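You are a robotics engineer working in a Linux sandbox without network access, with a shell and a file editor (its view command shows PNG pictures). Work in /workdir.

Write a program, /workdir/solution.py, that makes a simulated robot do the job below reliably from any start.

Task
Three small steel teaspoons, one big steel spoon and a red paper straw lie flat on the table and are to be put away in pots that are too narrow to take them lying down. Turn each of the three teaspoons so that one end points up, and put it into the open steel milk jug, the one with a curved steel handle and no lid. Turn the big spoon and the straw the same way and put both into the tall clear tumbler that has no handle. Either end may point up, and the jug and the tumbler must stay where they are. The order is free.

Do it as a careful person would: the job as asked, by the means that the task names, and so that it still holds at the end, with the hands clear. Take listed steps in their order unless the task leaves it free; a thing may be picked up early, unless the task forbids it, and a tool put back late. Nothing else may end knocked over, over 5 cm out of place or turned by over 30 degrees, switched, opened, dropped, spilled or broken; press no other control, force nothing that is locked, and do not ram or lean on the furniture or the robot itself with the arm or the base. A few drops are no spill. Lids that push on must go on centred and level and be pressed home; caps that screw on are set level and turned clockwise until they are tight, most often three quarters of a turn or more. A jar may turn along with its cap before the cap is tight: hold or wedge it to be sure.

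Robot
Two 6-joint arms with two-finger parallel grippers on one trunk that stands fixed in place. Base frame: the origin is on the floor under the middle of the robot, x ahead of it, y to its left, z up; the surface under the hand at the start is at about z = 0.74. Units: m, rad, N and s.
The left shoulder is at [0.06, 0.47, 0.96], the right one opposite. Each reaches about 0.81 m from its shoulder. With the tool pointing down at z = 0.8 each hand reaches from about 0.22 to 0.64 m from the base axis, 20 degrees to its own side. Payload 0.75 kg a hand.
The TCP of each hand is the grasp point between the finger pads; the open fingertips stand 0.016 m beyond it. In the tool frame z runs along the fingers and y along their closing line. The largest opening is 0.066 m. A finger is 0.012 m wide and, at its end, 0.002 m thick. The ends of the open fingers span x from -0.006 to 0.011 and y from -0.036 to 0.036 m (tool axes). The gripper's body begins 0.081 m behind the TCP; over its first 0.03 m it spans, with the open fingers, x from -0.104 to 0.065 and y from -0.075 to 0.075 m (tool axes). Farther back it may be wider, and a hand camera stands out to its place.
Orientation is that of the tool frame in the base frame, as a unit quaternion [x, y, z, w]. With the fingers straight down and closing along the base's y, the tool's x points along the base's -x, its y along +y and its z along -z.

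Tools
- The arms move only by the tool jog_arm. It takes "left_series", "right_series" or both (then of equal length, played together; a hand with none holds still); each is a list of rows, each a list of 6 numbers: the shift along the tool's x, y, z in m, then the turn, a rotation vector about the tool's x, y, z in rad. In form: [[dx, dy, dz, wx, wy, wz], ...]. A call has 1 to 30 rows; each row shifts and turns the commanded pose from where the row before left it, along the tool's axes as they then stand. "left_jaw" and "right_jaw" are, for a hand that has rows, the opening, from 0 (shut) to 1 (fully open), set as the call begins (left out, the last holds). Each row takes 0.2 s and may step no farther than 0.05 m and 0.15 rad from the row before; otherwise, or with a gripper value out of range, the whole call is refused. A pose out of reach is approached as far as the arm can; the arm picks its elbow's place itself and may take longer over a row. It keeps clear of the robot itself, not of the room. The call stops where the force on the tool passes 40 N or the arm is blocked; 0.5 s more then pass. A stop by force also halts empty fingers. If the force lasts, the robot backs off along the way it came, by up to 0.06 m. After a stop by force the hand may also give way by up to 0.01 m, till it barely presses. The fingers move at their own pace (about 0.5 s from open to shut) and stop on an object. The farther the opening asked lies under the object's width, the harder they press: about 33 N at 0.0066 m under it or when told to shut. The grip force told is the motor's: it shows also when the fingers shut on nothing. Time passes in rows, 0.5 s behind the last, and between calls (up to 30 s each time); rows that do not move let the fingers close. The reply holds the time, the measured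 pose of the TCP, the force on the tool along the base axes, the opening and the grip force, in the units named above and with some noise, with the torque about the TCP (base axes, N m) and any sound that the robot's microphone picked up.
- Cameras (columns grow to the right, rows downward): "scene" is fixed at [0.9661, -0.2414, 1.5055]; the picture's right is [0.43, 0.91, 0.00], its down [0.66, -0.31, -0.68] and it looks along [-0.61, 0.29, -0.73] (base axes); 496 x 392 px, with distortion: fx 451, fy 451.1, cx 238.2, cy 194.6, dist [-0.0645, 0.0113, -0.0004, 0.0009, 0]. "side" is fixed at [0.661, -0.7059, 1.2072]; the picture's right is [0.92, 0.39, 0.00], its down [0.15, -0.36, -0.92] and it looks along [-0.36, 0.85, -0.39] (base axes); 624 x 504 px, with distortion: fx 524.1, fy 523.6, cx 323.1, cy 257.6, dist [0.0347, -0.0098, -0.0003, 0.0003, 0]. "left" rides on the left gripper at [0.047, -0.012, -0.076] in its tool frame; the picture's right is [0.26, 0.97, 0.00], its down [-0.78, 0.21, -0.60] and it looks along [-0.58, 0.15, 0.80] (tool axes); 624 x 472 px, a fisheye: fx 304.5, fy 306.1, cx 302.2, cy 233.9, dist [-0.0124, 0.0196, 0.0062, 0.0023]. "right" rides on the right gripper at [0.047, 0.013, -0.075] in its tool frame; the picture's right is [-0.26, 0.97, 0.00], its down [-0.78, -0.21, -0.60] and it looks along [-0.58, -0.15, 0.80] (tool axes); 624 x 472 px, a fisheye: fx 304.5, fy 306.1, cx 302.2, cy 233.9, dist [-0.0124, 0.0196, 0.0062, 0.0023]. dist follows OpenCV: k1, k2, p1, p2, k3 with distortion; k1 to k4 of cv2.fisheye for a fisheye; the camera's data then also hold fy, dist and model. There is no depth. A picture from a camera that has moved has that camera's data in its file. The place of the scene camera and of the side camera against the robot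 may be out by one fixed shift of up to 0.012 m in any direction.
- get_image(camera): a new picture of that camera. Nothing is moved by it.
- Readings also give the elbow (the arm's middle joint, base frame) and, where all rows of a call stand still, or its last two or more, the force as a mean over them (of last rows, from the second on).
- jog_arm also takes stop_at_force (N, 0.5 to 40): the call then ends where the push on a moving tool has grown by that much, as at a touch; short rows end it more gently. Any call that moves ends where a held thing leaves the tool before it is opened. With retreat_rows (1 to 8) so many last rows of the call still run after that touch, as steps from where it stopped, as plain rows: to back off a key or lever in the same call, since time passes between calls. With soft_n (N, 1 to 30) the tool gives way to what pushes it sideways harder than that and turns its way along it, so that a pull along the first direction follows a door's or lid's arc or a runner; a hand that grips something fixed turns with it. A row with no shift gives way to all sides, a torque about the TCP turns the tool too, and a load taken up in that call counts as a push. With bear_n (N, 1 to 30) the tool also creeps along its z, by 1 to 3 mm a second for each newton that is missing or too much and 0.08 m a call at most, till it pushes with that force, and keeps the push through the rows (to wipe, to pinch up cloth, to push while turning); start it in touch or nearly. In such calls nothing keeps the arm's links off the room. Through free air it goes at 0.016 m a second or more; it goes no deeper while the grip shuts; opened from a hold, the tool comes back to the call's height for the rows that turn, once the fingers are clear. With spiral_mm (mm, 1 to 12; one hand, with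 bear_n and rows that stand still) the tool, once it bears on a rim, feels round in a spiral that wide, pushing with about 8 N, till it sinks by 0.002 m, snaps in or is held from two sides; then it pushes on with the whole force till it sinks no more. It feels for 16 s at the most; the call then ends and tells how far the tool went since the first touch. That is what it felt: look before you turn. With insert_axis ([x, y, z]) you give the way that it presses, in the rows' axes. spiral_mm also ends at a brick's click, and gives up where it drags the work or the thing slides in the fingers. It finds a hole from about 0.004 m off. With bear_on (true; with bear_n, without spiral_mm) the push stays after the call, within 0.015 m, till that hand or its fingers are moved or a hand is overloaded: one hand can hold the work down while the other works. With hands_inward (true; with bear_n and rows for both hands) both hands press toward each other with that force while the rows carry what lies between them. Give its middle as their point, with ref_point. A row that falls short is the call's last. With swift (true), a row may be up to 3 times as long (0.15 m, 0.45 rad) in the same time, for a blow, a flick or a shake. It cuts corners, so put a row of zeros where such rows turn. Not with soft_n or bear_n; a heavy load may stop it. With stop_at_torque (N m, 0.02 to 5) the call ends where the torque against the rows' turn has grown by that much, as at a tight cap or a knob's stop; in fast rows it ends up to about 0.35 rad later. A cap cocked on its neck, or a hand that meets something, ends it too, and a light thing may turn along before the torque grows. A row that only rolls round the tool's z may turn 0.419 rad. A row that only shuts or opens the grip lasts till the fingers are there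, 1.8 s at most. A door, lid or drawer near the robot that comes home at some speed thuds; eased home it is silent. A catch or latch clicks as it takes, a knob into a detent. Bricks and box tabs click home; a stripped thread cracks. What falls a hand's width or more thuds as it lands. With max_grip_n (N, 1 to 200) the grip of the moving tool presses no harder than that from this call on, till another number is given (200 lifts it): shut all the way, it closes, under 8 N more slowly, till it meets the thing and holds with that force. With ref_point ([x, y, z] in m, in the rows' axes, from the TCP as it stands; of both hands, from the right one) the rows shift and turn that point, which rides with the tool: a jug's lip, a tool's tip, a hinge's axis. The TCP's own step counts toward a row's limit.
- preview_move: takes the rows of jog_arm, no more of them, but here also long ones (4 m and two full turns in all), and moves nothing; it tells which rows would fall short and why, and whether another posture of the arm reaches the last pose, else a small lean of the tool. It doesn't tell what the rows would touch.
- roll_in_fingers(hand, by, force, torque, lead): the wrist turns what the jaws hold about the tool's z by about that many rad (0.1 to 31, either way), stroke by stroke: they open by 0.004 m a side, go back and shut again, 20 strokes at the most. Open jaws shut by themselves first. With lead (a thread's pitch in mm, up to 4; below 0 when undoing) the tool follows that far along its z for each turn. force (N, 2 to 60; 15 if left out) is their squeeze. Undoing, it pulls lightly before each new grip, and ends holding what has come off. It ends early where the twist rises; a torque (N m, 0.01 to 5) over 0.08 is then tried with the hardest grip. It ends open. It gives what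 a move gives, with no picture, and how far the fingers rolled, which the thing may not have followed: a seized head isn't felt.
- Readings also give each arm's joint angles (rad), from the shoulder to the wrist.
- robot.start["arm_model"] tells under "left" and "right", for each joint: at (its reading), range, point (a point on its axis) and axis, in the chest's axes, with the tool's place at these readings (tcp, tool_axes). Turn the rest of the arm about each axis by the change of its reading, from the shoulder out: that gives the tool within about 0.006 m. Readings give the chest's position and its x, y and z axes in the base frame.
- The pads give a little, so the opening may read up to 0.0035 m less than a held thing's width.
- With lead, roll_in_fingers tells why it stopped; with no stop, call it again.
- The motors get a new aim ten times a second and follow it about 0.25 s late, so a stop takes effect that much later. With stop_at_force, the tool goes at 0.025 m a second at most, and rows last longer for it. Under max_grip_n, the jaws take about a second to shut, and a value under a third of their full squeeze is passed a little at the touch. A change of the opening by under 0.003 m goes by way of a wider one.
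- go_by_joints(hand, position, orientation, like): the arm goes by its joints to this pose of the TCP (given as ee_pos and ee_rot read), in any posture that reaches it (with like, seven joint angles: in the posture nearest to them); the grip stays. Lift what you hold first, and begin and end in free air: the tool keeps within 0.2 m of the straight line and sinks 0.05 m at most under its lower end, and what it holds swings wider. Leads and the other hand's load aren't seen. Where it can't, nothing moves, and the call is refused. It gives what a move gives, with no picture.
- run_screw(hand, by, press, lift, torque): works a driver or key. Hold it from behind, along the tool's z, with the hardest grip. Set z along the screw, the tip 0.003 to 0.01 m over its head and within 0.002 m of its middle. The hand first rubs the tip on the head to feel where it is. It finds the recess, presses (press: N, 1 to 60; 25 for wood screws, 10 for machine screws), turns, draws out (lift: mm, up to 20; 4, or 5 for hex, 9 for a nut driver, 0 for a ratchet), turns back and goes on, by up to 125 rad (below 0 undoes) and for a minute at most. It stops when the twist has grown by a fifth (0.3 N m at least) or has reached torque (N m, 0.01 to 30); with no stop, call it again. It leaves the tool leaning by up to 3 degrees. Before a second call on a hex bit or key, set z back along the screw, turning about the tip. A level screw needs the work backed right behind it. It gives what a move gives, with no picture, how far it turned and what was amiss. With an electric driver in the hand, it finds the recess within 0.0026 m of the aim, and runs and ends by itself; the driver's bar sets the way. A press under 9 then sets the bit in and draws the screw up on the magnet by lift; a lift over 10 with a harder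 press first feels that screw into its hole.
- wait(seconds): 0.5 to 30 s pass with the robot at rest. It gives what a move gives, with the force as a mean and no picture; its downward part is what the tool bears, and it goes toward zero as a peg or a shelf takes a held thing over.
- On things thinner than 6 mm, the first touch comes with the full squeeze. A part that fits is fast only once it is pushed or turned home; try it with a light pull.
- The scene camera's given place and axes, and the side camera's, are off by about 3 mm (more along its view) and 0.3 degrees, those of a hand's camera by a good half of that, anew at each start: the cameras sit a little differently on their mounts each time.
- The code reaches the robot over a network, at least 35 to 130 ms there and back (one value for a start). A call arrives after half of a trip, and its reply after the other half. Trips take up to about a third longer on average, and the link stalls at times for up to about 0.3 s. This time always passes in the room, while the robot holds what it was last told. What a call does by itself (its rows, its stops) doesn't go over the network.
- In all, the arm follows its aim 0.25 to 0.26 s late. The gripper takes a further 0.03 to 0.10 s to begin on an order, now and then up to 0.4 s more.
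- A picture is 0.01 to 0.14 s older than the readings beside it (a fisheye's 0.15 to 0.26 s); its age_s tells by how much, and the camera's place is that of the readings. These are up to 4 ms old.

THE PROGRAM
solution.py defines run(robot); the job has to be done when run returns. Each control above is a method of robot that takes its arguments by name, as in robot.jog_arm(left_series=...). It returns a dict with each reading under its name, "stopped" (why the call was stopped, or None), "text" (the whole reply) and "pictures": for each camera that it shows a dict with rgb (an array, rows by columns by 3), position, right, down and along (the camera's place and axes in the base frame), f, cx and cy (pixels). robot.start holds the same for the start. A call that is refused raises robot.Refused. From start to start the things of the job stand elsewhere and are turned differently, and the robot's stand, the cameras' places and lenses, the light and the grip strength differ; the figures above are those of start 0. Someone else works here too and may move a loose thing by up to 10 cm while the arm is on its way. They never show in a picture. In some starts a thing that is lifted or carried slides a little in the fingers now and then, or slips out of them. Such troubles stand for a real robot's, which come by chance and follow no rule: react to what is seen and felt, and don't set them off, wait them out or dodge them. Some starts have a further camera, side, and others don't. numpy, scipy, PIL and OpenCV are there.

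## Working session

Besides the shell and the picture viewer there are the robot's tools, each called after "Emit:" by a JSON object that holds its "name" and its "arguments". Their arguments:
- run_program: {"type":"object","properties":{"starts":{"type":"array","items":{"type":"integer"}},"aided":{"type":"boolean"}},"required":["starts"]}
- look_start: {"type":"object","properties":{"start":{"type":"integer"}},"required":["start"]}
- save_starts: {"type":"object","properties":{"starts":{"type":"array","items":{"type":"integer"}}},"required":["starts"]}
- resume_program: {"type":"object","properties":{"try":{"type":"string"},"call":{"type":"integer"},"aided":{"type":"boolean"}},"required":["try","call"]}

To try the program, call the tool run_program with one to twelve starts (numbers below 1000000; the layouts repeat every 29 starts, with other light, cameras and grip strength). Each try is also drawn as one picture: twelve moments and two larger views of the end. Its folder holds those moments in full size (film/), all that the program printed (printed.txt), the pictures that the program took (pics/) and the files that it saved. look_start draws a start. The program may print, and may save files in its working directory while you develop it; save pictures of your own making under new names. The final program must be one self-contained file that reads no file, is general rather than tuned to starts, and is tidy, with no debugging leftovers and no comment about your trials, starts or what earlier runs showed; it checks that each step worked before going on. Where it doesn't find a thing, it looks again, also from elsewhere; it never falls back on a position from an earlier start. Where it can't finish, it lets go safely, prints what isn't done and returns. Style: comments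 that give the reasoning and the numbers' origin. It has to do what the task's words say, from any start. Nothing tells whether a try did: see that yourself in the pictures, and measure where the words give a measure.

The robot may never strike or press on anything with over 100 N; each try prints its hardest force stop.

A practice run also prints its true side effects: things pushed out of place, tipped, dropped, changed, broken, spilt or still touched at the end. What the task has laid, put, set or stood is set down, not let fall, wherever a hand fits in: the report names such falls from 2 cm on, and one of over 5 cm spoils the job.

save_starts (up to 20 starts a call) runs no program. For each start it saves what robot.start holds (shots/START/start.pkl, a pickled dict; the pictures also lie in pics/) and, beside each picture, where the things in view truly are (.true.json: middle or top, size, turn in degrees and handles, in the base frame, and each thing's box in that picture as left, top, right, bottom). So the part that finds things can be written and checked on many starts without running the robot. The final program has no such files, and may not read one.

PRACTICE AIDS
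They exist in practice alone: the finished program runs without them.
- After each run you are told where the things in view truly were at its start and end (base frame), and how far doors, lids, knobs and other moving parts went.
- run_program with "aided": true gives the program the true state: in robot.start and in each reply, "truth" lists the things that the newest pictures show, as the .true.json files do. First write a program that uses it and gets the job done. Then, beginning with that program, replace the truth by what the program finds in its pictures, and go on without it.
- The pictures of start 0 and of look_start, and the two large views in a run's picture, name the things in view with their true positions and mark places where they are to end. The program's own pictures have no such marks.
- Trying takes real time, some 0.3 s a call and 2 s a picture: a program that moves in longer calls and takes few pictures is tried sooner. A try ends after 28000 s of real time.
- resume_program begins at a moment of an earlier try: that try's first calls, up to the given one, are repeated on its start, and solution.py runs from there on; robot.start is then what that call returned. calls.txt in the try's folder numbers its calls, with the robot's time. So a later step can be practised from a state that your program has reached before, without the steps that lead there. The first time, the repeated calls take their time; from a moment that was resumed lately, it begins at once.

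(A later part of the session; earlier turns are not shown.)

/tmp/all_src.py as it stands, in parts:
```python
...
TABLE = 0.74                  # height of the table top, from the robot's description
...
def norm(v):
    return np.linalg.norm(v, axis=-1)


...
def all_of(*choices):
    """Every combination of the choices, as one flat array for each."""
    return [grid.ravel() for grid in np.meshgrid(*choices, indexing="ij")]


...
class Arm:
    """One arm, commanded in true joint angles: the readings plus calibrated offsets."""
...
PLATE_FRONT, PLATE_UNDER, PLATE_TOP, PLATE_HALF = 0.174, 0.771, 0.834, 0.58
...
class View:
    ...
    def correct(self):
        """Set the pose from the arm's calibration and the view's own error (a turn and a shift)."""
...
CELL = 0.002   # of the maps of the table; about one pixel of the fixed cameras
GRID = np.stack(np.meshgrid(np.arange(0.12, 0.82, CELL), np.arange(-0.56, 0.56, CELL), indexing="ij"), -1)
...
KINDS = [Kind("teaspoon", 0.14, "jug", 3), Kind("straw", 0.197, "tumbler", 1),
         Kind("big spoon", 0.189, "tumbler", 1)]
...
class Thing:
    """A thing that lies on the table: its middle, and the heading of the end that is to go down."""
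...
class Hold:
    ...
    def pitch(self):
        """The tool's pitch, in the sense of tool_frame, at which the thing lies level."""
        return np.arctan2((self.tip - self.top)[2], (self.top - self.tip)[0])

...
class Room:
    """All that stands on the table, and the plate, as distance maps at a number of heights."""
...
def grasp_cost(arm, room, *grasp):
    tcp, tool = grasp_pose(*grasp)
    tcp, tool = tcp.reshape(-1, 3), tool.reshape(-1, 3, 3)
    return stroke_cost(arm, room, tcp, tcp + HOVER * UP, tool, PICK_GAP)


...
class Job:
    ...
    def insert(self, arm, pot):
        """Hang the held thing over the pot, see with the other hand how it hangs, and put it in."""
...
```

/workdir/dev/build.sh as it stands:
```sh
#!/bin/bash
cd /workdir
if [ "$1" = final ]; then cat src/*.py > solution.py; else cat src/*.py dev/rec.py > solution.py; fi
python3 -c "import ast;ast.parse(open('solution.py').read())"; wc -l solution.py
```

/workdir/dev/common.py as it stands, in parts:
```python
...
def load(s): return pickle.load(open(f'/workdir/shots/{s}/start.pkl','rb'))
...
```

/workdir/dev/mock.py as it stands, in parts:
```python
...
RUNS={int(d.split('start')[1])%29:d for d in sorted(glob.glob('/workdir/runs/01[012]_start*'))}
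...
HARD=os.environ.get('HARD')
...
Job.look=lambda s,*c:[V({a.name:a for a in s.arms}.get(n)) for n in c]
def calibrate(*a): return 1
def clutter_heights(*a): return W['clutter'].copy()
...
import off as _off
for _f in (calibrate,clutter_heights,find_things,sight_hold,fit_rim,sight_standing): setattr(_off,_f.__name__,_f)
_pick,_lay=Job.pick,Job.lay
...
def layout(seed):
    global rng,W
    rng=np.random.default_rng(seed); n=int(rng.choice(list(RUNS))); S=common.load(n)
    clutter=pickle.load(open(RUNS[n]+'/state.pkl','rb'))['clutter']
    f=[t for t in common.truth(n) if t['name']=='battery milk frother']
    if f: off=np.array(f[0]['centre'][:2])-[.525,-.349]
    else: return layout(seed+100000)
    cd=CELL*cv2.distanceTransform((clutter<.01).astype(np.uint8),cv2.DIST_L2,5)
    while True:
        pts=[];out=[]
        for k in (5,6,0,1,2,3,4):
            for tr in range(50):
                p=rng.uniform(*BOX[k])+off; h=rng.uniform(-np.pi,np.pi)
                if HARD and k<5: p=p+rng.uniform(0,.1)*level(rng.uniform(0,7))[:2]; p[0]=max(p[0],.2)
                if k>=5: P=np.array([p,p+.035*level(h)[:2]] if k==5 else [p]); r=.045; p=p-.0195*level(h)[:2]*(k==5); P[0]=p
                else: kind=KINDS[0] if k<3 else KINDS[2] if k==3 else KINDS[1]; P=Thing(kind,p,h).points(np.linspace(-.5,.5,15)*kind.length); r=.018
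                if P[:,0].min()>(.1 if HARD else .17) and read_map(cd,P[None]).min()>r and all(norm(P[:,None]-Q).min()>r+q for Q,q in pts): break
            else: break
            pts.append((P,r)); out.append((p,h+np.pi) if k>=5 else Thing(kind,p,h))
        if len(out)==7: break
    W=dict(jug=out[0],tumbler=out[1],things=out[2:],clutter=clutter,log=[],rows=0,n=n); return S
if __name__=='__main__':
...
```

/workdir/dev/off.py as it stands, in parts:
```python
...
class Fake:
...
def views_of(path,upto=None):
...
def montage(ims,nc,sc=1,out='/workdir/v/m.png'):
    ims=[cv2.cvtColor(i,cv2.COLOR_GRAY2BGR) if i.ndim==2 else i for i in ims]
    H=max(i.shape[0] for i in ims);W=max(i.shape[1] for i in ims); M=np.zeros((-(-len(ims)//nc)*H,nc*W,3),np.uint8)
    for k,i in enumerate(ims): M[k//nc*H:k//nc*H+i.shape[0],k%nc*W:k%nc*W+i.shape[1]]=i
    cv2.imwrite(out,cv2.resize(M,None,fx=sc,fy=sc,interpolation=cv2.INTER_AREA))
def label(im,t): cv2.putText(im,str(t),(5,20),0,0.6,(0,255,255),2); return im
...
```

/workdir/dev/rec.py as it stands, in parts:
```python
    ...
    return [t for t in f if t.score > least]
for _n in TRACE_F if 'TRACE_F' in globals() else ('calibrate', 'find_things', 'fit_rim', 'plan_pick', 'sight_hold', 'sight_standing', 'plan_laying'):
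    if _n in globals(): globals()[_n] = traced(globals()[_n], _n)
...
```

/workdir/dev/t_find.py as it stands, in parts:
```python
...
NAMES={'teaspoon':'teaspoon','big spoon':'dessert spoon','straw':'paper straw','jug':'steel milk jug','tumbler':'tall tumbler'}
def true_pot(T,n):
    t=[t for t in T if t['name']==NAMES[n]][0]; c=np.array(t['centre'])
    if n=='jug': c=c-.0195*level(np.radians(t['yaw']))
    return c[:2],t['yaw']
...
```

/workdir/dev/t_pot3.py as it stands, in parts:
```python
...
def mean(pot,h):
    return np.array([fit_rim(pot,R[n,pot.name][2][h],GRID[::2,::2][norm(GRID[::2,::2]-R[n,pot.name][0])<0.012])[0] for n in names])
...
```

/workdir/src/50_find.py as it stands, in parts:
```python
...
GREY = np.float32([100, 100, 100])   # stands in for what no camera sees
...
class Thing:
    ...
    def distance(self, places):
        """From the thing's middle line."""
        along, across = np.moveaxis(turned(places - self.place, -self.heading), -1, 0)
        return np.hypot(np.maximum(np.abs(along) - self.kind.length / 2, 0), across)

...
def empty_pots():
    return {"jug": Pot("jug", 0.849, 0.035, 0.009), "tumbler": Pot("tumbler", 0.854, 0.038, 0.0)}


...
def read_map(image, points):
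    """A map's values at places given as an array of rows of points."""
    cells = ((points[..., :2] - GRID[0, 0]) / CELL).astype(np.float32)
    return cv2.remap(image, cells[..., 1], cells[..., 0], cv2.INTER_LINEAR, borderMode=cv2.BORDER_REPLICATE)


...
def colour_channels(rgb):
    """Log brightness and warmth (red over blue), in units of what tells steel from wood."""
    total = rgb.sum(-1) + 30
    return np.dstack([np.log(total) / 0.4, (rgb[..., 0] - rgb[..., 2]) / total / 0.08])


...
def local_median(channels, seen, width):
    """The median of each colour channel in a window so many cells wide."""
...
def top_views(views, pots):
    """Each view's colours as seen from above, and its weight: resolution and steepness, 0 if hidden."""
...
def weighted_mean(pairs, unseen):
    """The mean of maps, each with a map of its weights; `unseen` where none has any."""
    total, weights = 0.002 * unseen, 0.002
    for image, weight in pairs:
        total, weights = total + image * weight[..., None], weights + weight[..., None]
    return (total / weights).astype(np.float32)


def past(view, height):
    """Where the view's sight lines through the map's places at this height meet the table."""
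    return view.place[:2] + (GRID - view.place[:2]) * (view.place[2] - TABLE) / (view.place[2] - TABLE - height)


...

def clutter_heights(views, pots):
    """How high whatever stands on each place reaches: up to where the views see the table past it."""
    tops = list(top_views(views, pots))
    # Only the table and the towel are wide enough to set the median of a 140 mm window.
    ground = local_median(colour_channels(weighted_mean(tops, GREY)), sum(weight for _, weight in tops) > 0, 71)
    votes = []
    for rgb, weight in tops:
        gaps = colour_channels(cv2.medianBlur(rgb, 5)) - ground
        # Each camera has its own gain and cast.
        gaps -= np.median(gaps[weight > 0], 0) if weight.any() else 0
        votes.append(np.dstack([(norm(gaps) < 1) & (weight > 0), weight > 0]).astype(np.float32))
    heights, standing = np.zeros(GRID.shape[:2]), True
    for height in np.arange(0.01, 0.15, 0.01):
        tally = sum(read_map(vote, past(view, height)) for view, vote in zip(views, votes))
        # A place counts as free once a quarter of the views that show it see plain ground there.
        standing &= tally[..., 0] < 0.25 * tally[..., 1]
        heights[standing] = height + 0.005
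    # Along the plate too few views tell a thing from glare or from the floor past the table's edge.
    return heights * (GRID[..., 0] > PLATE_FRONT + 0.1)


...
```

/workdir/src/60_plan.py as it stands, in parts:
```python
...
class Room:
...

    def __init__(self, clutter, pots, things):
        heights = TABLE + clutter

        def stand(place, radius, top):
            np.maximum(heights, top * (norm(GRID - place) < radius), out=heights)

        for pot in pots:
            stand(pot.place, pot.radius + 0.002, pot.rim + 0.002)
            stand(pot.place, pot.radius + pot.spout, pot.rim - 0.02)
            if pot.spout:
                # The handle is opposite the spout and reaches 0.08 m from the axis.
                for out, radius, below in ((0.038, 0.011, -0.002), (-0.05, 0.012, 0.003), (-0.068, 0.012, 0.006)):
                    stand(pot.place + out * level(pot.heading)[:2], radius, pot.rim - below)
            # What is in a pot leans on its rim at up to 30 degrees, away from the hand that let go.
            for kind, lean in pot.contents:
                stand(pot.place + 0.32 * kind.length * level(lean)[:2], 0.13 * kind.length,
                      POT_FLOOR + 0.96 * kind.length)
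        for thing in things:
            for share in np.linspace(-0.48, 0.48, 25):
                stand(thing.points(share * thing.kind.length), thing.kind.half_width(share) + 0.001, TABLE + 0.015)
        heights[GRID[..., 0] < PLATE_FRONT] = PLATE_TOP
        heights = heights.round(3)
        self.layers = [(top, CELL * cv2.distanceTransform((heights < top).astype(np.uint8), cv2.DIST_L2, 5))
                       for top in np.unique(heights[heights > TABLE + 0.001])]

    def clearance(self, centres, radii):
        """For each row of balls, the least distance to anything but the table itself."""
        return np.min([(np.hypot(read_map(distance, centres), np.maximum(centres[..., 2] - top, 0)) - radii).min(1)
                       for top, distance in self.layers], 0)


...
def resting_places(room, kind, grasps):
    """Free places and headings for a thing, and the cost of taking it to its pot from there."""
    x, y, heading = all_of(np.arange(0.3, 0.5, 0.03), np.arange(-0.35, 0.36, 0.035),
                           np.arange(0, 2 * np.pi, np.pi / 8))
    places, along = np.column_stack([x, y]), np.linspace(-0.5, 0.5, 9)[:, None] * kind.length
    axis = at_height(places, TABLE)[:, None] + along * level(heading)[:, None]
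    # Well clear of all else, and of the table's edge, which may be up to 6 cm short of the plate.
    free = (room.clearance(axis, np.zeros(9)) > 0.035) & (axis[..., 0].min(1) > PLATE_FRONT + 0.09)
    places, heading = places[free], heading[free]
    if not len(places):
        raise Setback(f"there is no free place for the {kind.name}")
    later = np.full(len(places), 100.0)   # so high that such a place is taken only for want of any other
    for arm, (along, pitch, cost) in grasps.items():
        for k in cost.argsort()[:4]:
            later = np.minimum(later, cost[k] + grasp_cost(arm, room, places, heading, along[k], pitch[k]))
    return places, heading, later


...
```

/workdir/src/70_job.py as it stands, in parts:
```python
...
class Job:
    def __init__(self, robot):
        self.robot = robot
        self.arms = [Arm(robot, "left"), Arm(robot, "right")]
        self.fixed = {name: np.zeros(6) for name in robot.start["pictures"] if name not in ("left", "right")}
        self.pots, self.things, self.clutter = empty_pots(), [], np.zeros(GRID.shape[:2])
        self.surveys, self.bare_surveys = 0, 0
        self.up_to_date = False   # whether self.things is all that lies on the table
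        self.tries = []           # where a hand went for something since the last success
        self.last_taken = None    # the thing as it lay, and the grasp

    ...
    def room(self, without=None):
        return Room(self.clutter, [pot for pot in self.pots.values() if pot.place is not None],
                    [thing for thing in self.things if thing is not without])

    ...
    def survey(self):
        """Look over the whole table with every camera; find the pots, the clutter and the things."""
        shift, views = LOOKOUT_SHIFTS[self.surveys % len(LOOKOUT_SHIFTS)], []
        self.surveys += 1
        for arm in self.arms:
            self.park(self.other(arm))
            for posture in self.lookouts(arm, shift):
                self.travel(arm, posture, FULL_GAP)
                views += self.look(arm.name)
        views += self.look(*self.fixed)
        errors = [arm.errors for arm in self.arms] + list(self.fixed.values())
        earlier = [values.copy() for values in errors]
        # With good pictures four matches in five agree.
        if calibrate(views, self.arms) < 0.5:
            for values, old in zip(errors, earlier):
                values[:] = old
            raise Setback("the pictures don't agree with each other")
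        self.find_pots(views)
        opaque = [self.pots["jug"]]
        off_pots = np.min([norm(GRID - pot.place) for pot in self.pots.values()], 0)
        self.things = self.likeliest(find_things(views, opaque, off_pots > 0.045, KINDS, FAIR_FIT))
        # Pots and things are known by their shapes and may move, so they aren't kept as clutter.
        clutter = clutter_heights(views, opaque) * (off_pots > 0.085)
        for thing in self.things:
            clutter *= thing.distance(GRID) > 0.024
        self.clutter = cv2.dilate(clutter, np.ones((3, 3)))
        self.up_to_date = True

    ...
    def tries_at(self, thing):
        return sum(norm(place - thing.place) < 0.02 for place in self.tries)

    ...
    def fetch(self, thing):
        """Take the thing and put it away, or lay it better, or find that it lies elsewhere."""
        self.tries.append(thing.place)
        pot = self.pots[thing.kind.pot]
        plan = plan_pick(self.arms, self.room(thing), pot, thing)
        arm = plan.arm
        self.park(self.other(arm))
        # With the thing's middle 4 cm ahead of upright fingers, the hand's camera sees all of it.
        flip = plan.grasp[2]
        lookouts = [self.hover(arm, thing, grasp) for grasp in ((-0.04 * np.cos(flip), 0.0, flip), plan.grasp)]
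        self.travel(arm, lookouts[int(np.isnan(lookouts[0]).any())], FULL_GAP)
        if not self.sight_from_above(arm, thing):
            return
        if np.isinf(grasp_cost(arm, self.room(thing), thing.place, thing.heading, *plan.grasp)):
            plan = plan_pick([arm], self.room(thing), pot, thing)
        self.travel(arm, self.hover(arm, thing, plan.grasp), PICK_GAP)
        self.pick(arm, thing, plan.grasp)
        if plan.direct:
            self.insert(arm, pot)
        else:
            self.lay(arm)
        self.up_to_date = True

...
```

View /workdir/v/m.png

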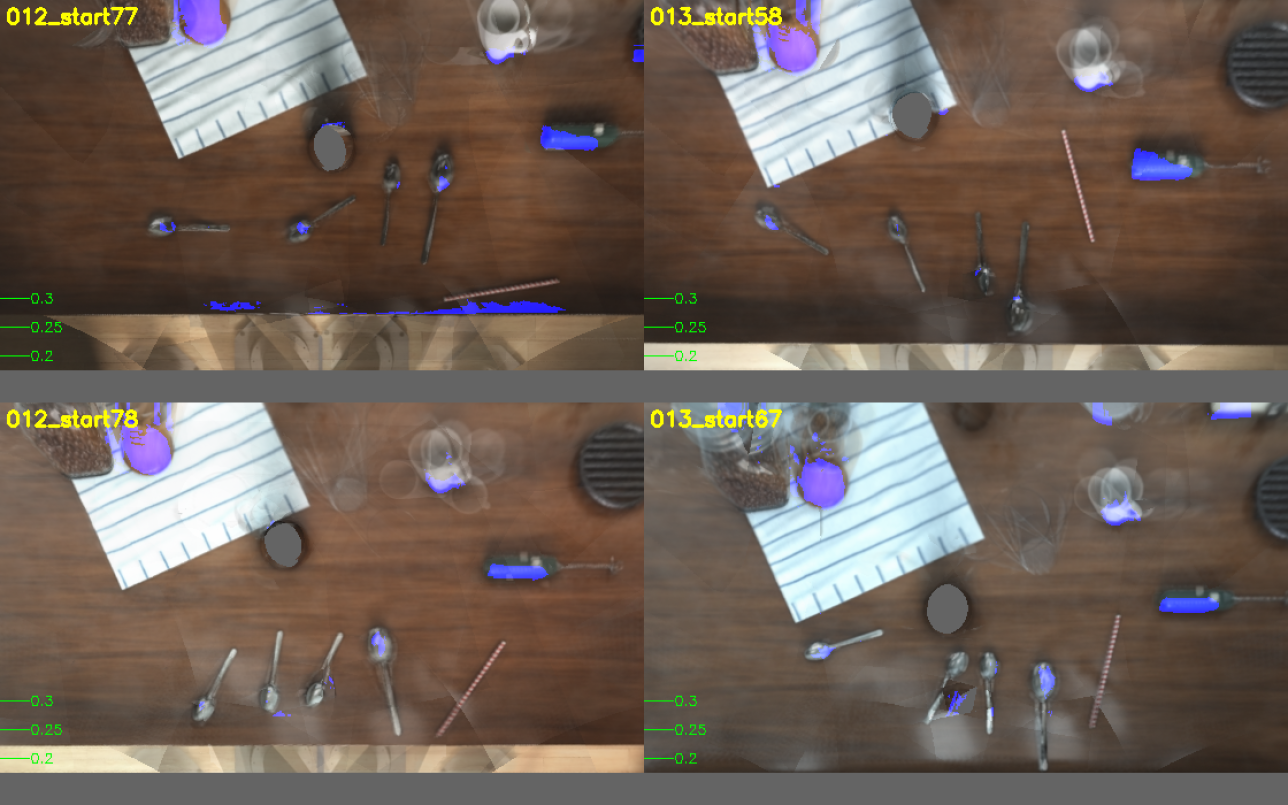

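```bash
cd /workdir; export OMP_NUM_THREADS=1; cat > /tmp/why2.py <<'E'
import sys; sys.path.insert(0,'/workdir/dev')
from t_find import *
import common
S=common.load(0); arms=[Arm(Fake(S),h) for h in('left','right')]
room=Room(np.zeros(GRID.shape[:2]),[],[])
for kind in (KINDS[0],KINDS[2]):
  opt=sh,pitch,flip,roll=all_of(np.linspace(-.37,.17,10),np.radians(np.arange(-50,51,10)),[0.,np.pi],np.radians(np.arange(-32,33,8)))
  sets={'a':(sh>-.14)&(sh<.12)&(abs(pitch)<.55),'b':(sh>-.2)&(abs(pitch)<.55),'c':(sh>-.2),'d':(sh>-.26),'e':(sh>-.32),'f':sh>-1}
  print(kind.name)
  for x in (.18,.19,.2,.21,.22,.23):
    o=''
    for h in range(0,181,15):
        c=np.min([grasp_cost(arm,room,np.array([x,.08]),np.radians(h),sh*kind.length,pitch,flip,roll) for arm in arms],0)
        o+=' '+next((n for n,m in sets.items() if np.isfinite(c[m]).any()),'-')
    print(x,o,flush=True)
E
timeout 560 python3 /tmp/why2.py
```

```text
teaspoon
0.18  a a a a b - - e a a a a a
0.19  a a a a a a a a a a a a a
0.2  a a a a a a a a a a a a a
0.21  a a a a a a a a a a a a a
0.22  a a a a a a a a a a a a a
0.23  a a a a a a a a a a a a a
big spoon
0.18  a a a a a - - b a a a a a
0.19  a a a a a a a a a a a a a
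0.2  a a a a a a a a a a a a a
0.21  a a a a a a a a a a a a a
0.22  a a a a a a a a a a a a a
0.23  a a a a a a a a a a a a a
```

```bash
cd /workdir; export OMP_NUM_THREADS=1; cat > /tmp/why3.py <<'E'
import sys; sys.path.insert(0,'/workdir/dev')
import os; os.environ['HARD']='1'
import mock
from t_find import *
S=mock.layout(243); W=mock.W; print(W['n'],mock.RUNS[W['n']]); arms=[Arm(Fake(S),h) for h in('left','right')]
kind=KINDS[0]; th=Thing(kind,np.array([.2,.055]),np.radians(126))
c=W['clutter']; print(GRID[(c>0)&(GRID[...,0]<.4)][::20], c[(c>0)&(GRID[...,0]<.4)][::20])
opt=sh,pitch,flip,roll=all_of(np.linspace(-.13,.11,5),np.radians(np.arange(-30,31,10)),[0.,np.pi],np.radians(np.arange(-32,33,8)))
for cl in (c,0*c):
  room=Room(cl,[],[])
  for arm in arms:
    g=grasp_cost(arm,room,th.place,th.heading,sh*.14,pitch,flip,roll); print(arm.name,np.isfinite(g).sum(),[(round(g[k],1),sh[k].round(2),*np.degrees([pitch[k],flip[k],roll[k]]).round()) for k in g.argsort()[:3]])
E
timeout 560 python3 /tmp/why3.py | sed 's/np.float64//g'
```

```text
0 /workdir/runs/010_start0
[[ 0.272 -0.208]
 [ 0.272 -0.168]
 [ 0.272 -0.128]
 [ 0.272  0.026]
 [ 0.272  0.066]
 [ 0.272  0.106]
 [ 0.274 -0.17 ]
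 [ 0.274 -0.13 ]
 [ 0.274  0.024]
 [ 0.274  0.064]
 [ 0.274  0.104]
 [ 0.276 -0.172]
 [ 0.276 -0.132]
 [ 0.276  0.022]
 [ 0.276  0.062]
 [ 0.276  0.102]
 [ 0.278 -0.166]
 [ 0.278 -0.126]
 [ 0.278  0.032]
 [ 0.278  0.072]
 [ 0.28  -0.196]
 [ 0.28  -0.156]
 [ 0.28  -0.116]
 [ 0.28   0.052]
 [ 0.28   0.092]
 [ 0.282 -0.158]
 [ 0.282 -0.118]
 [ 0.282  0.06 ]
 [ 0.284 -0.198]
 [ 0.284 -0.134]
 [ 0.284  0.046]
 [ 0.284  0.088]
 [ 0.286 -0.116]
 [ 0.286  0.066]
 [ 0.288  0.04 ]
 [ 0.29  -0.19 ]
 [ 0.29   0.072]
 [ 0.292  0.068]
 [ 0.294  0.068]
 [ 0.298  0.072]] [0.045 0.105 0.075 0.055 0.055 0.025 0.145 0.085 0.055 0.055 0.025 0.145 0.085 0.055 0.055 0.055 0.145 0.075 0.055 0.065 0.055 0.145 0.075 0.065 0.055 0.095 0.085 0.065 0.035 0.085 0.065 0.035 0.085
 0.065 0.075 0.015 0.045 0.045 0.045 0.035]
left 0 [((inf), (-0.13), (-30.0), (0.0), (-32.0)), ((inf), (-0.13), (-30.0), (0.0), (-24.0)), ((inf), (-0.13), (-30.0), (0.0), (-16.0))]
right 0 [((inf), (-0.13), (-30.0), (0.0), (-32.0)), ((inf), (-0.13), (-30.0), (0.0), (-24.0)), ((inf), (-0.13), (-30.0), (0.0), (-16.0))]
left 51 [((0.2), (-0.13), (-20.0), (180.0), (-24.0)), ((0.3), (-0.13), (-10.0), (180.0), (-24.0)), ((0.3), (-0.07), (-20.0), (180.0), (-24.0))]
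right 31 [((0.5), (-0.13), (-30.0), (180.0), (-24.0)), ((0.5), (-0.13), (30.0), (0.0), (24.0)), ((0.6), (-0.13), (30.0), (0.0), (16.0))]
```

```bash
cd /workdir; export OMP_NUM_THREADS=1; python3 - <<'E'
import sys; sys.path.insert(0,'dev')
from ed import *
sub('src/50_find.py',
('''def clutter_heights(views, pots):
''','''def table_edge(views):
    """The x at which the table begins: at a step in colour that runs all along, or under the plate."""
    channels = colour_channels(weighted_mean(top_views(views, []), GREY))
    # From floor to wood the step is 2 or more; the grain gives under 0.2.
    steps = norm(np.median(channels[3:] - channels[:-3], 1))
    x = GRID[3:, 0, 0]
    return x[(steps > 0.5) & (x < 0.4)].max(initial=PLATE_FRONT)


def clutter_heights(views, pots):
'''),
('''    # Along the plate too few views tell a thing from glare or from the floor past the table's edge.
    return heights * (GRID[..., 0] > PLATE_FRONT + 0.1)
''','''    return heights
'''))
sub('src/60_plan.py',
('''    def __init__(self, clutter, pots, things):
        heights = TABLE + clutter
''','''    def __init__(self, edge, clutter, pots, things):
        self.edge, heights = edge, TABLE + clutter
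'''),
('''all_of(np.arange(0.3, 0.5, 0.03), np.arange(-0.35, 0.36, 0.035),''','''all_of(np.arange(0.3, 0.52, 0.03), np.arange(-0.35, 0.36, 0.035),'''),
('''    # Well clear of all else, and of the table's edge, which may be up to 6 cm short of the plate.
    free = (room.clearance(axis, np.zeros(9)) > 0.035) & (axis[..., 0].min(1) > PLATE_FRONT + 0.09)
''','''    # With room for the open fingers all round, and far enough from the edge for the straw to roll a bit.
    free = (room.clearance(axis, np.zeros(9)) > 0.035) & (axis[..., 0].min(1) > room.edge + 0.07)
'''))
sub('src/70_job.py',
('''        self.pots, self.things, self.clutter = empty_pots(), [], np.zeros(GRID.shape[:2])
''','''        self.pots, self.things = empty_pots(), []
        self.edge, self.clutter = PLATE_FRONT, np.zeros(GRID.shape[:2])
'''),
('Room(self.clutter, [pot','Room(self.edge, self.clutter, [pot'),
('''        # Pots and things are known by their shapes and may move, so they aren't kept as clutter.
        clutter = clutter_heights(views, opaque) * (off_pots > 0.085)
''','''        self.edge = table_edge(views)
        # Pots and things are known by their shapes and may move, so they aren't kept as clutter.
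        # Along the edge, too few views tell clutter from glare or from the floor beyond.
        clutter = clutter_heights(views, opaque) * (off_pots > 0.085) * (GRID[..., 0] > self.edge + 0.1)
'''))
sub('dev/mock.py',("def calibrate(*a)","def table_edge(*a): return W['edge']\ndef calibrate(*a)"),("for _f in (calibrate,","for _f in (table_edge,calibrate,"),
("    cd=CELL*","    edge=max(PLATE_FRONT,.226+off[0]); clutter=clutter*(GRID[...,0]>edge+.1)\n    cd=CELL*"),
("P[:,0].min()>(.1 if HARD else .17) and","P[:,0].min()>(edge-.02 if off[0]>-.01 else .1 if HARD else .17) and"),("W=dict(jug=","W=dict(edge=edge,jug="))
sub('dev/rec.py',("('calibrate', ","('calibrate', 'table_edge', "))
E
dev/build.sh; cat > /tmp/ed.py <<'E'
import sys; sys.path.insert(0,'/workdir/dev')
from t_find import *
for d in sorted(glob.glob('/workdir/runs/01[0123]_*'))[int(sys.argv[1])::2]:
    st=pickle.load(open(d+'/state.pkl','rb'))
    arms,V,T=views_of(d+'/log.pkl',46 if '013_' not in d else 45)
    for a,e in zip(arms,st['arms']): a.errors[:]=e
    V=[v for v in V if v.call>0]
    for v in V:
        if not v.carrier: v.error[:]=st['fixed'][v.cam]
        v.correct()
    ch=colour_channels(weighted_mean(top_views(V,[]),GREY)); steps=norm(np.median(ch[3:]-ch[:-3],1)); x=GRID[3:,0,0]; e=table_edge(V)
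    jug=empty_pots()['jug']; jug.place=true_pot(T,'jug')[0]
    c=clutter_heights(V,[jug])*(GRID[...,0]>e+.1)*(GRID[...,0]<e+.22)*(norm(GRID-jug.place)>.085)*(norm(GRID-true_pot(T,'tumbler')[0])>.085)
    for t in T:
        for k in KINDS:
            if NAMES[k.name]==t['name']: c=c*(Thing(k,np.array(t['centre'][:2]),np.radians(t['yaw'])).distance(GRID)>.024)
    print(d[-11:],'edge %.3f step %.2f rest %.2f'%(e,steps[abs(x-e)<.008].max(),steps[(x>e+.008)&(x<.4)].max()),'false',(c>0).sum(),c.max().round(3),flush=True)
E
timeout 560 python3 /tmp/ed.py 0 > /tmp/e0.txt & timeout 560 python3 /tmp/ed.py 1 > /tmp/e1.txt; wait; cat /tmp/e0.txt /tmp/e1.txt
```

```text
1686 solution.py
/010_start0 edge 0.230 step 2.31 rest 0.16 false 0 0.0
010_start26 edge 0.180 step 2.54 rest 0.19 false 0 0.0
/010_start5 edge 0.180 step 2.71 rest 0.18 false 0 0.0
011_start59 edge 0.220 step 0.83 rest 0.15 false 0 0.0
011_start61 edge 0.226 step 1.48 rest 0.14 false 0 0.0
011_start63 edge 0.180 step 2.86 rest 0.21 false 0 0.0
011_start66 edge 0.232 step 2.52 rest 0.15 false 1 0.015
011_start70 edge 0.180 step 2.49 rest 0.29 false 122 0.055
012_start64 edge 0.234 step 2.59 rest 0.13 false 0 0.0
012_start73 edge 0.232 step 1.55 rest 0.19 false 0 0.0
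012_start75 edge 0.180 step 2.66 rest 0.18 false 0 0.0
012_start77 edge 0.278 step 2.02 rest 0.20 false 13 0.015
012_start79 edge 0.180 step 2.66 rest 0.19 false 44 0.035
012_start81 edge 0.180 step 2.81 rest 0.27 false 18 0.025
013_start48 edge 0.278 step 0.90 rest 0.14 false 0 0.0
013_start67 edge 0.180 step 2.16 rest 0.22 false 177 0.055
013_start83 edge 0.180 step 2.57 rest 0.21 false 0 0.0
013_start85 edge 0.180 step 2.70 rest 0.34 false 94 0.025
010_start11 edge 0.180 step 2.77 rest 0.18 false 0 0.0
010_start27 edge 0.180 step 2.65 rest 0.24 false 0 0.0
/010_start9 edge 0.180 step 2.63 rest 0.29 false 18 0.015
011_start60 edge 0.230 step 1.65 rest 0.13 false 2 0.025
011_start62 edge 0.232 step 1.92 rest 0.18 false 0 0.0
011_start65 edge 0.220 step 2.24 rest 0.13 false 0 0.0
011_start68 edge 0.228 step 2.24 rest 0.27 false 0 0.0
011_start71 edge 0.224 step 1.08 rest 0.20 false 0 0.0
012_start72 edge 0.232 step 2.14 rest 0.18 false 52 0.025
012_start74 edge 0.180 step 2.51 rest 0.21 false 0 0.0
012_start76 edge 0.226 step 1.99 rest 0.15 false 455 0.085
012_start78 edge 0.228 step 1.89 rest 0.14 false 0 0.0
012_start80 edge 0.226 step 1.52 rest 0.13 false 8 0.045
012_start82 edge 0.180 step 2.66 rest 0.25 false 0 0.0
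013_start58 edge 0.228 step 2.41 rest 0.22 false 0 0.0
013_start69 edge 0.180 step 2.90 rest 0.25 false 0 0.0
013_start84 edge 0.180 step 2.76 rest 0.18 false 0 0.0
013_start86 edge 0.228 step 1.15 rest 0.12 false 0 0.0
```

```bash
cd /workdir; export OMP_NUM_THREADS=1; sed -i 's/# From floor to wood the step is 2 or more; the grain gives under 0.2./# From floor to wood the step is 0.8 or more; grain and glare give up to 0.35./' src/50_find.py; cat > /tmp/ed2.py <<'E'
import sys; sys.path.insert(0,'/workdir/dev')
from t_find import *
ims=[]
for name in ['012_start76','013_start67','011_start70','013_start85','012_start72','012_start79']:
    d='/workdir/runs/'+name; st=pickle.load(open(d+'/state.pkl','rb'))
    arms,V,T=views_of(d+'/log.pkl',46 if '013_' not in d else 45)
    for a,e in zip(arms,st['arms']): a.errors[:]=e
    V=[v for v in V if v.call>0]
    for v in V:
        if not v.carrier: v.error[:]=st['fixed'][v.cam]
        v.correct()
    e=table_edge(V); jug=empty_pots()['jug']; jug.place=true_pot(T,'jug')[0]
    c=clutter_heights(V,[jug])*(GRID[...,0]>e+.1)*(norm(GRID-jug.place)>.085)*(norm(GRID-true_pot(T,'tumbler')[0])>.085)
    for t in T:
        for k in KINDS:
            if NAMES[k.name]==t['name']: c=c*(Thing(k,np.array(t['centre'][:2]),np.radians(t['yaw'])).distance(GRID)>.024)
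    tops=list(top_views(V,[jug])); ground=local_median(colour_channels(weighted_mean(tops,GREY)),sum(w for _,w in tops)>0,71); votes=[]
    for rgb,weight in tops:
        gaps=colour_channels(cv2.medianBlur(rgb,5))-ground; gaps-=np.median(gaps[weight>0],0)
        votes.append(np.dstack([(norm(gaps)<1)&(weight>0),weight>0]).astype(np.float32))
    tally=sum(read_map(vote,past(view,.01)) for view,vote in zip(V,votes))
    n,lab=cv2.connectedComponents((c>0).astype(np.uint8)); print(name)
    for k in range(1,n):
        m=lab==k
        if m.sum()>25 and c[m].max()>.02: print('   ',GRID[m].mean(0),m.sum(),'h',c[m].max().round(3),'core',(tally[m][:,0]<.5).sum(),'seen',tally[m][:,1].mean().round(1))
    im=np.clip(weighted_mean(tops,GREY),0,255).astype(np.uint8)[...,::-1].copy(); im[c>0,0]=255; ims.append(label(im[::-1,::-1].copy(),name))
montage(ims,3,.8)
E
timeout 560 python3 /tmp/ed2.py
```

```text
012_start76
    [0.339 0.107] 234 h 0.085 core 99 seen 5.4
    [ 0.35  -0.144] 182 h 0.055 core 86 seen 6.4
    [ 0.351 -0.034] 32 h 0.035 core 13 seen 4.3
    [0.513 0.275] 296 h 0.035 core 188 seen 5.2
    [ 0.53  -0.391] 1340 h 0.055 core 1076 seen 5.6
    [0.55  0.141] 108 h 0.035 core 29 seen 7.0
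    [ 0.636 -0.004] 358 h 0.025 core 97 seen 11.2
    [ 0.64  -0.533] 134 h 0.025 core 102 seen 4.3
    [0.734 0.28 ] 2990 h 0.145 core 1929 seen 6.5
    [ 0.68  -0.273] 380 h 0.055 core 205 seen 6.6
    [ 0.732 -0.317] 35 h 0.035 core 0 seen 5.0
    [0.794 0.227] 578 h 0.075 core 388 seen 6.6
013_start67
    [0.297 0.017] 177 h 0.055 core 177 seen 1.0
    [0.457 0.278] 245 h 0.035 core 118 seen 5.7
    [0.457 0.218] 69 h 0.025 core 21 seen 6.7
    [ 0.471 -0.398] 1092 h 0.065 core 977 seen 4.1
    [ 0.58  -0.011] 255 h 0.025 core 102 seen 9.8
    [0.611 0.344] 280 h 0.025 core 203 seen 6.8
    [ 0.634 -0.266] 731 h 0.075 core 322 seen 6.2
    [0.68  0.258] 1894 h 0.115 core 1293 seen 6.7
    [0.732 0.223] 222 h 0.055 core 15 seen 8.5
    [0.725 0.382] 26 h 0.025 core 7 seen 4.9
    [0.747 0.362] 69 h 0.055 core 0 seen 5.0
    [0.759 0.259] 59 h 0.035 core 0 seen 8.0
    [0.773 0.297] 139 h 0.025 core 28 seen 6.8
    [0.795 0.422] 741 h 0.055 core 357 seen 4.7
    [ 0.8   -0.249] 545 h 0.045 core 361 seen 7.0
    [ 0.805 -0.474] 534 h 0.105 core 501 seen 4.0
    [0.804 0.353] 104 h 0.075 core 57 seen 4.9
    [0.804 0.382] 86 h 0.055 core 64 seen 4.0
    [ 0.809 -0.545] 31 h 0.025 core 20 seen 4.0
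011_start70
    [0.283 0.034] 53 h 0.035 core 20 seen 4.6
    [0.282 0.063] 32 h 0.045 core 0 seen 5.0
    [0.462 0.328] 249 h 0.025 core 156 seen 6.6
    [ 0.477 -0.344] 1055 h 0.055 core 955 seen 5.0
    [0.617 0.395] 345 h 0.025 core 307 seen 5.0
    [ 0.637 -0.216] 556 h 0.075 core 256 seen 7.7
    [0.716 0.319] 3321 h 0.135 core 2126 seen 6.0
    [0.79  0.479] 654 h 0.055 core 261 seen 5.0
    [0.772 0.545] 87 h 0.045 core 0 seen 5.6
    [ 0.799 -0.482] 52 h 0.075 core 0 seen 5.0
    [ 0.804 -0.199] 523 h 0.045 core 315 seen 9.4
    [0.794 0.546] 120 h 0.025 core 63 seen 5.0
    [ 0.807 -0.413] 445 h 0.055 core 386 seen 4.3
    [ 0.808 -0.525] 281 h 0.065 core 129 seen 5.0
    [ 0.809 -0.362] 48 h 0.085 core 0 seen 6.0
    [0.811 0.446] 38 h 0.025 core 0 seen 5.0
013_start85
    [0.355 0.138] 81 h 0.025 core 38 seen 5.0
    [0.462 0.328] 282 h 0.025 core 136 seen 5.6
    [ 0.488 -0.34 ] 1522 h 0.075 core 1373 seen 5.6
    [0.534 0.134] 60 h 0.045 core 6 seen 7.0
    [0.554 0.113] 54 h 0.025 core 11 seen 7.3
    [0.597 0.043] 115 h 0.025 core 24 seen 8.2
    [0.616 0.394] 276 h 0.025 core 240 seen 4.0
    [ 0.635 -0.217] 493 h 0.065 core 338 seen 6.6
    [0.717 0.316] 3285 h 0.135 core 2234 seen 5.2
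    [0.725 0.388] 51 h 0.025 core 0 seen 5.0
    [0.761 0.384] 30 h 0.025 core 9 seen 4.1
    [0.778 0.501] 72 h 0.025 core 26 seen 5.0
    [ 0.805 -0.198] 464 h 0.045 core 419 seen 7.1
    [0.807 0.483] 103 h 0.025 core 26 seen 4.8
    [ 0.808 -0.414] 451 h 0.115 core 429 seen 4.3
    [ 0.811 -0.361] 31 h 0.065 core 23 seen 5.0
    [ 0.812 -0.545] 112 h 0.145 core 111 seen 4.0
012_start72
    [ 0.409 -0.085] 52 h 0.025 core 31 seen 6.1
    [0.518 0.301] 602 h 0.035 core 251 seen 5.5
    [ 0.541 -0.352] 1681 h 0.055 core 1338 seen 6.8
    [0.649 0.034] 424 h 0.035 core 145 seen 8.9
    [0.67 0.39] 380 h 0.025 core 177 seen 6.9
    [ 0.688 -0.224] 517 h 0.075 core 233 seen 8.8
    [0.751 0.296] 2345 h 0.105 core 1519 seen 7.6
    [0.808 0.356] 111 h 0.025 core 14 seen 6.3
    [0.807 0.539] 245 h 0.145 core 8 seen 5.0
012_start79
    [0.335 0.022] 42 h 0.035 core 42 seen 1.0
    [0.457 0.385] 278 h 0.035 core 126 seen 6.0
    [ 0.478 -0.29 ] 1151 h 0.065 core 1031 seen 4.7
    [ 0.596 -0.463] 542 h 0.035 core 463 seen 4.0
    [0.703 0.389] 2979 h 0.135 core 1407 seen 6.2
    [ 0.637 -0.159] 639 h 0.085 core 332 seen 7.7
    [ 0.682 -0.51 ] 414 h 0.025 core 326 seen 4.6
    [ 0.676 -0.401] 97 h 0.025 core 30 seen 4.8
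    [0.689 0.391] 56 h 0.075 core 0 seen 6.9
    [0.736 0.324] 210 h 0.075 core 27 seen 7.0
    [0.745 0.357] 78 h 0.065 core 8 seen 6.4
    [0.766 0.364] 125 h 0.065 core 0 seen 6.0
    [0.77  0.545] 202 h 0.085 core 5 seen 5.4
    [0.778 0.34 ] 83 h 0.035 core 32 seen 6.8
    [ 0.803 -0.148] 608 h 0.045 core 475 seen 8.1
    [ 0.807 -0.473] 380 h 0.065 core 212 seen 5.0
    [ 0.806 -0.361] 507 h 0.105 core 466 seen 5.5
    [ 0.809 -0.42 ] 94 h 0.075 core 32 seen 5.0
    [0.81  0.515] 94 h 0.055 core 21 seen 5.0
```

View /workdir/v/m.png

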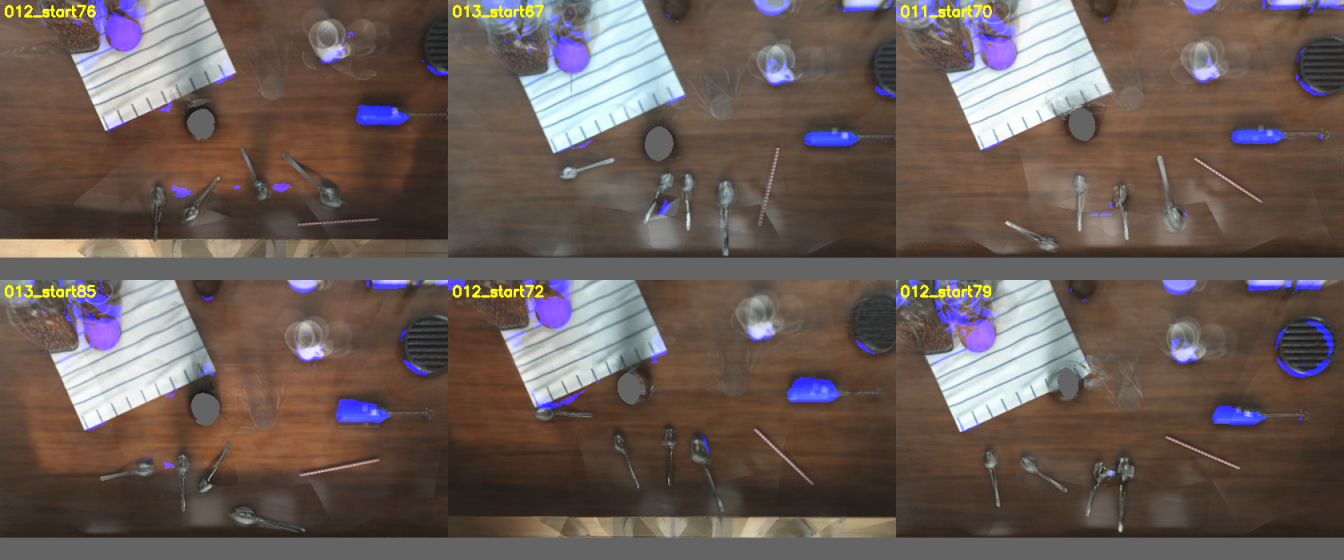

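```bash
cd /workdir; export OMP_NUM_THREADS=1; python3 - <<'E'
import sys; sys.path.insert(0,'dev')
from ed import *
sub('src/70_job.py',
('''        self.tries.append(thing.place)
''','''        self.tries.append(thing.place)
        # From the third try on, a failure may be the survey's fault, so it is followed by a new one.
        self.up_to_date = self.tries_at(thing) < 3
'''))
E
dev/build.sh;  export HARD=1; timeout 560 python3 dev/mock.py 237,243,330,331,332,333,334,335,336,337 > /tmp/mock_e.txt 2>&1 & timeout 560 python3 dev/mock.py 340 352 > /tmp/mock_f.txt 2>&1; wait; cat /tmp/mock_[ef].txt | cut -c1-300; sed -n 1,140p src/70_job.py
```

```text
1688 solution.py
237 tR tR> tR tR sR bR | OK 42s  
243 tR tL> tL tL tL sR bR | the left arm can't reach that far; OK 41s  
330 tL tL tL sR bRr8> bR | OK 39s  
331 tL tL> tL tL sL> sR bR> bR | the straw isn't seen hanging over the tumbler; OK 55s  
332 tL tL tL sR bR | OK 32s  
333 tR> tL tL tL sR bR | OK 38s  
334 tL> tL tR> tL tL sR bR | OK 50s  
335 tL> tL tL tR> tL sR bR | OK 47s  
336 tL tL tL sR bR> bR | OK 38s  
337 tL tL tR> tL sR bRr16> bR | OK 42s  
340 tL tL tL sR bR | OK 36s  
341 tLr24> tL tL> tL tL> tL sR> sR bLr-24> bR | OK 64s  
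342 tL tL tL sR bR | OK 30s  
343 tL tL tL sR bR> bR | OK 36s  
344 tL> tL tL tL sR bR> bR | OK 44s  
345 tL tL tL sR bR | OK 30s  
346 tL tL tL> tL sR bR | OK 38s  
347 tL tR tR sR bR | OK 33s  
348 tL tL tR sR bR | OK 31s  
349 tL tL> tL tL> tL sR bR | OK 45s  
350 tR tL tL sR bR | OK 33s  
351 tL tL tR sR bR | OK 30s  


# ---------------------------------------------------------------- the job

# Where the left hand looks from (x, y, z, and heading and pitch in degrees); the right one mirrors
# it. Together they see the table from the plate to beyond the pots and turn every joint, which
# the calibration needs. The last is where a hand waits.
LOOKOUTS = [(0.33, 0.12, 1.02, -15, -20), (0.43, 0.13, 1.04, -22, 6), (0.48, 0.24, 0.99, -85, 12),
            (0.45, 0.18, 1.0, 170, -55), (0.38, 0.26, 0.98, 35, 5), (0.27, 0.4, 1.04, -40, 10)]
# Each further survey shifts them, so that what was hidden or lost in glare is seen from elsewhere.
LOOKOUT_SHIFTS = np.array([(0.0, 0.0, 0.0), (-0.02, 0.04, -0.02), (0.02, 0.02, 0.02)])
# Ways down a pot (ahead and aside of the planned one) that pass beside what is already in it.
SIDESTEPS = np.array([(0.0, 0.0), (0.005, 0.01), (0.005, -0.01), (-0.01, 0.0)])
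MOST_STEPS = 60   # surveys and fetches; the job takes 7 to 12, and each setback one or two more


class Job:
    def __init__(self, robot):
        self.robot = robot
        self.arms = [Arm(robot, "left"), Arm(robot, "right")]
        self.fixed = {name: np.zeros(6) for name in robot.start["pictures"] if name not in ("left", "right")}
        self.pots, self.things = empty_pots(), []
        self.edge, self.clutter = PLATE_FRONT, np.zeros(GRID.shape[:2])
        self.surveys, self.bare_surveys = 0, 0
        self.up_to_date = False   # whether self.things is all that lies on the table
        self.tries = []           # where a hand went for something since the last success
        self.last_taken = None    # the thing as it lay, and the grasp

    # ------------------------------------------------------------ moving and looking

    def other(self, arm):
        return self.arms[arm is self.arms[0]]

    def room(self, without=None):
        return Room(self.edge, self.clutter, [pot for pot in self.pots.values() if pot.place is not None],
                    [thing for thing in self.things if thing is not without])

    def lookouts(self, arm, shift=0.0):
        poses = np.array(LOOKOUTS)
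        return arm.posture((poses[:, :3] + shift) * [1, arm.side, 1],
                           tool_frame(np.radians(arm.side * poses[:, 3]), np.radians(poses[:, 4])))

    def travel(self, arm, posture, gap=None):
        if np.isnan(posture).any():
            raise Setback(f"the {arm.name} arm can't reach that far")
        if np.abs(posture - arm.goal).max() > 1e-3:
            path = plan_route(arm, posture, self.room(), self.other(arm), self.lookouts(arm)[[4, 5, 3, 2]])
            arm.trim = np.zeros(6)
            arm.follow(path, gap)

    def park(self, arm):
        self.travel(arm, self.lookouts(arm)[-1])

    def look(self, *cameras):
        # A picture is up to 0.26 s older than its readings, so the arms have to be at rest that long.
        reply = self.robot.wait(seconds=0.5)
        for arm in self.arms:
            arm.note(reply)
        carriers = {arm.name: arm for arm in self.arms}
        return [View(self.robot.get_image(camera=name)["pictures"][name], self.arms, carriers.get(name),
                     self.fixed.get(name, np.zeros(6))) for name in cameras]

    def survey(self):
        """Look over the whole table with every camera; find the pots, the clutter and the things."""
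        shift, views = LOOKOUT_SHIFTS[self.surveys % len(LOOKOUT_SHIFTS)], []
        self.surveys += 1
        for arm in self.arms:
            self.park(self.other(arm))
            for posture in self.lookouts(arm, shift):
                self.travel(arm, posture, FULL_GAP)
                views += self.look(arm.name)
        views += self.look(*self.fixed)
        errors = [arm.errors for arm in self.arms] + list(self.fixed.values())
        earlier = [values.copy() for values in errors]
        # With good pictures four matches in five agree.
        if calibrate(views, self.arms) < 0.5:
            for values, old in zip(errors, earlier):
                values[:] = old
            raise Setback("the pictures don't agree with each other")
        self.find_pots(views)
        opaque = [self.pots["jug"]]
        off_pots = np.min([norm(GRID - pot.place) for pot in self.pots.values()], 0)
        self.things = self.likeliest(find_things(views, opaque, off_pots > 0.045, KINDS, FAIR_FIT))
        self.edge = table_edge(views)
        # Pots and things are known by their shapes and may move, so they aren't kept as clutter.
        # Along the edge, too few views tell clutter from glare or from the floor beyond.
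        clutter = clutter_heights(views, opaque) * (off_pots > 0.085) * (GRID[..., 0] > self.edge + 0.1)
        for thing in self.things:
            clutter *= thing.distance(GRID) > 0.024
        self.clutter = cv2.dilate(clutter, np.ones((3, 3)))
        self.up_to_date = True

    def find_pots(self, views):
        # A pot that can be filled stands clear of the plate and within reach of a hand.
        places = GRID[::2, ::2].reshape(-1, 2)
        x, y = places.T
        places = places[(x > PLATE_FRONT + 0.08) & (np.abs(y) < 0.48) & (norm(places) < 0.74)]
        # The jug comes first: its spout sets it apart, and its rim would also pass for a round one.
        # Its steel rim scores about 0.3, the glass one 0.2, and chance under half of that.
        for pot, least in zip(self.pots.values(), (0.15, 0.09)):
            headings = np.arange(0, 2 * np.pi, 0.4 if pot.spout else 7)
            score, place, heading = fit_rim(pot, views, places, headings)
            if pot.place is not None and norm(place - pot.place) > 0.02:
                # Handles blur a rim, so a pot counts as moved only if it shows clearly better elsewhere.
                here = fit_rim(pot, views, GRID[norm(GRID - pot.place) < 0.015], headings)
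                if here[0] > 0.6 * score:
                    score, place, heading = here
            if score < least:
                raise Setback(f"the {pot.name} isn't seen")
            pot.place, pot.heading = place, heading
            places = places[norm(places - place) > 0.07]

    def missing(self, kind):
        return kind.count - sum(inside is kind for inside, _ in self.pots[kind.pot].contents)

    def tries_at(self, thing):
        return sum(norm(place - thing.place) < 0.02 for place in self.tries)

    def likeliest(self, found):
        """As many of each kind as aren't put away, and any other that is seen beyond doubt."""
        found = sorted(found, key=lambda thing: 0.05 * self.tries_at(thing) - thing.score)
        return [thing for kind in KINDS
                for rank, thing in enumerate(thing for thing in found if thing.kind is kind)
                if rank < self.missing(kind) or (rank < kind.count and thing.score > CLEAR_FIT)]

    # ------------------------------------------------------------ taking and laying

    def fetch(self, thing):
        """Take the thing and put it away, or lay it better, or find that it lies elsewhere."""
        self.tries.append(thing.place)
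        # From the third try on, a failure may be the survey's fault, so it is followed by a new one.
        self.up_to_date = self.tries_at(thing) < 3
        pot = self.pots[thing.kind.pot]
        plan = plan_pick(self.arms, self.room(thing), pot, thing)
        arm = plan.arm
        self.park(self.other(arm))
        # With the thing's middle 4 cm ahead of upright fingers, the hand's camera sees all of it.
        flip = plan.grasp[2]
        lookouts = [self.hover(arm, thing, grasp) for grasp in ((-0.04 * np.cos(flip), 0.0, flip), plan.grasp)]
        self.travel(arm, lookouts[int(np.isnan(lookouts[0]).any())], FULL_GAP)
```

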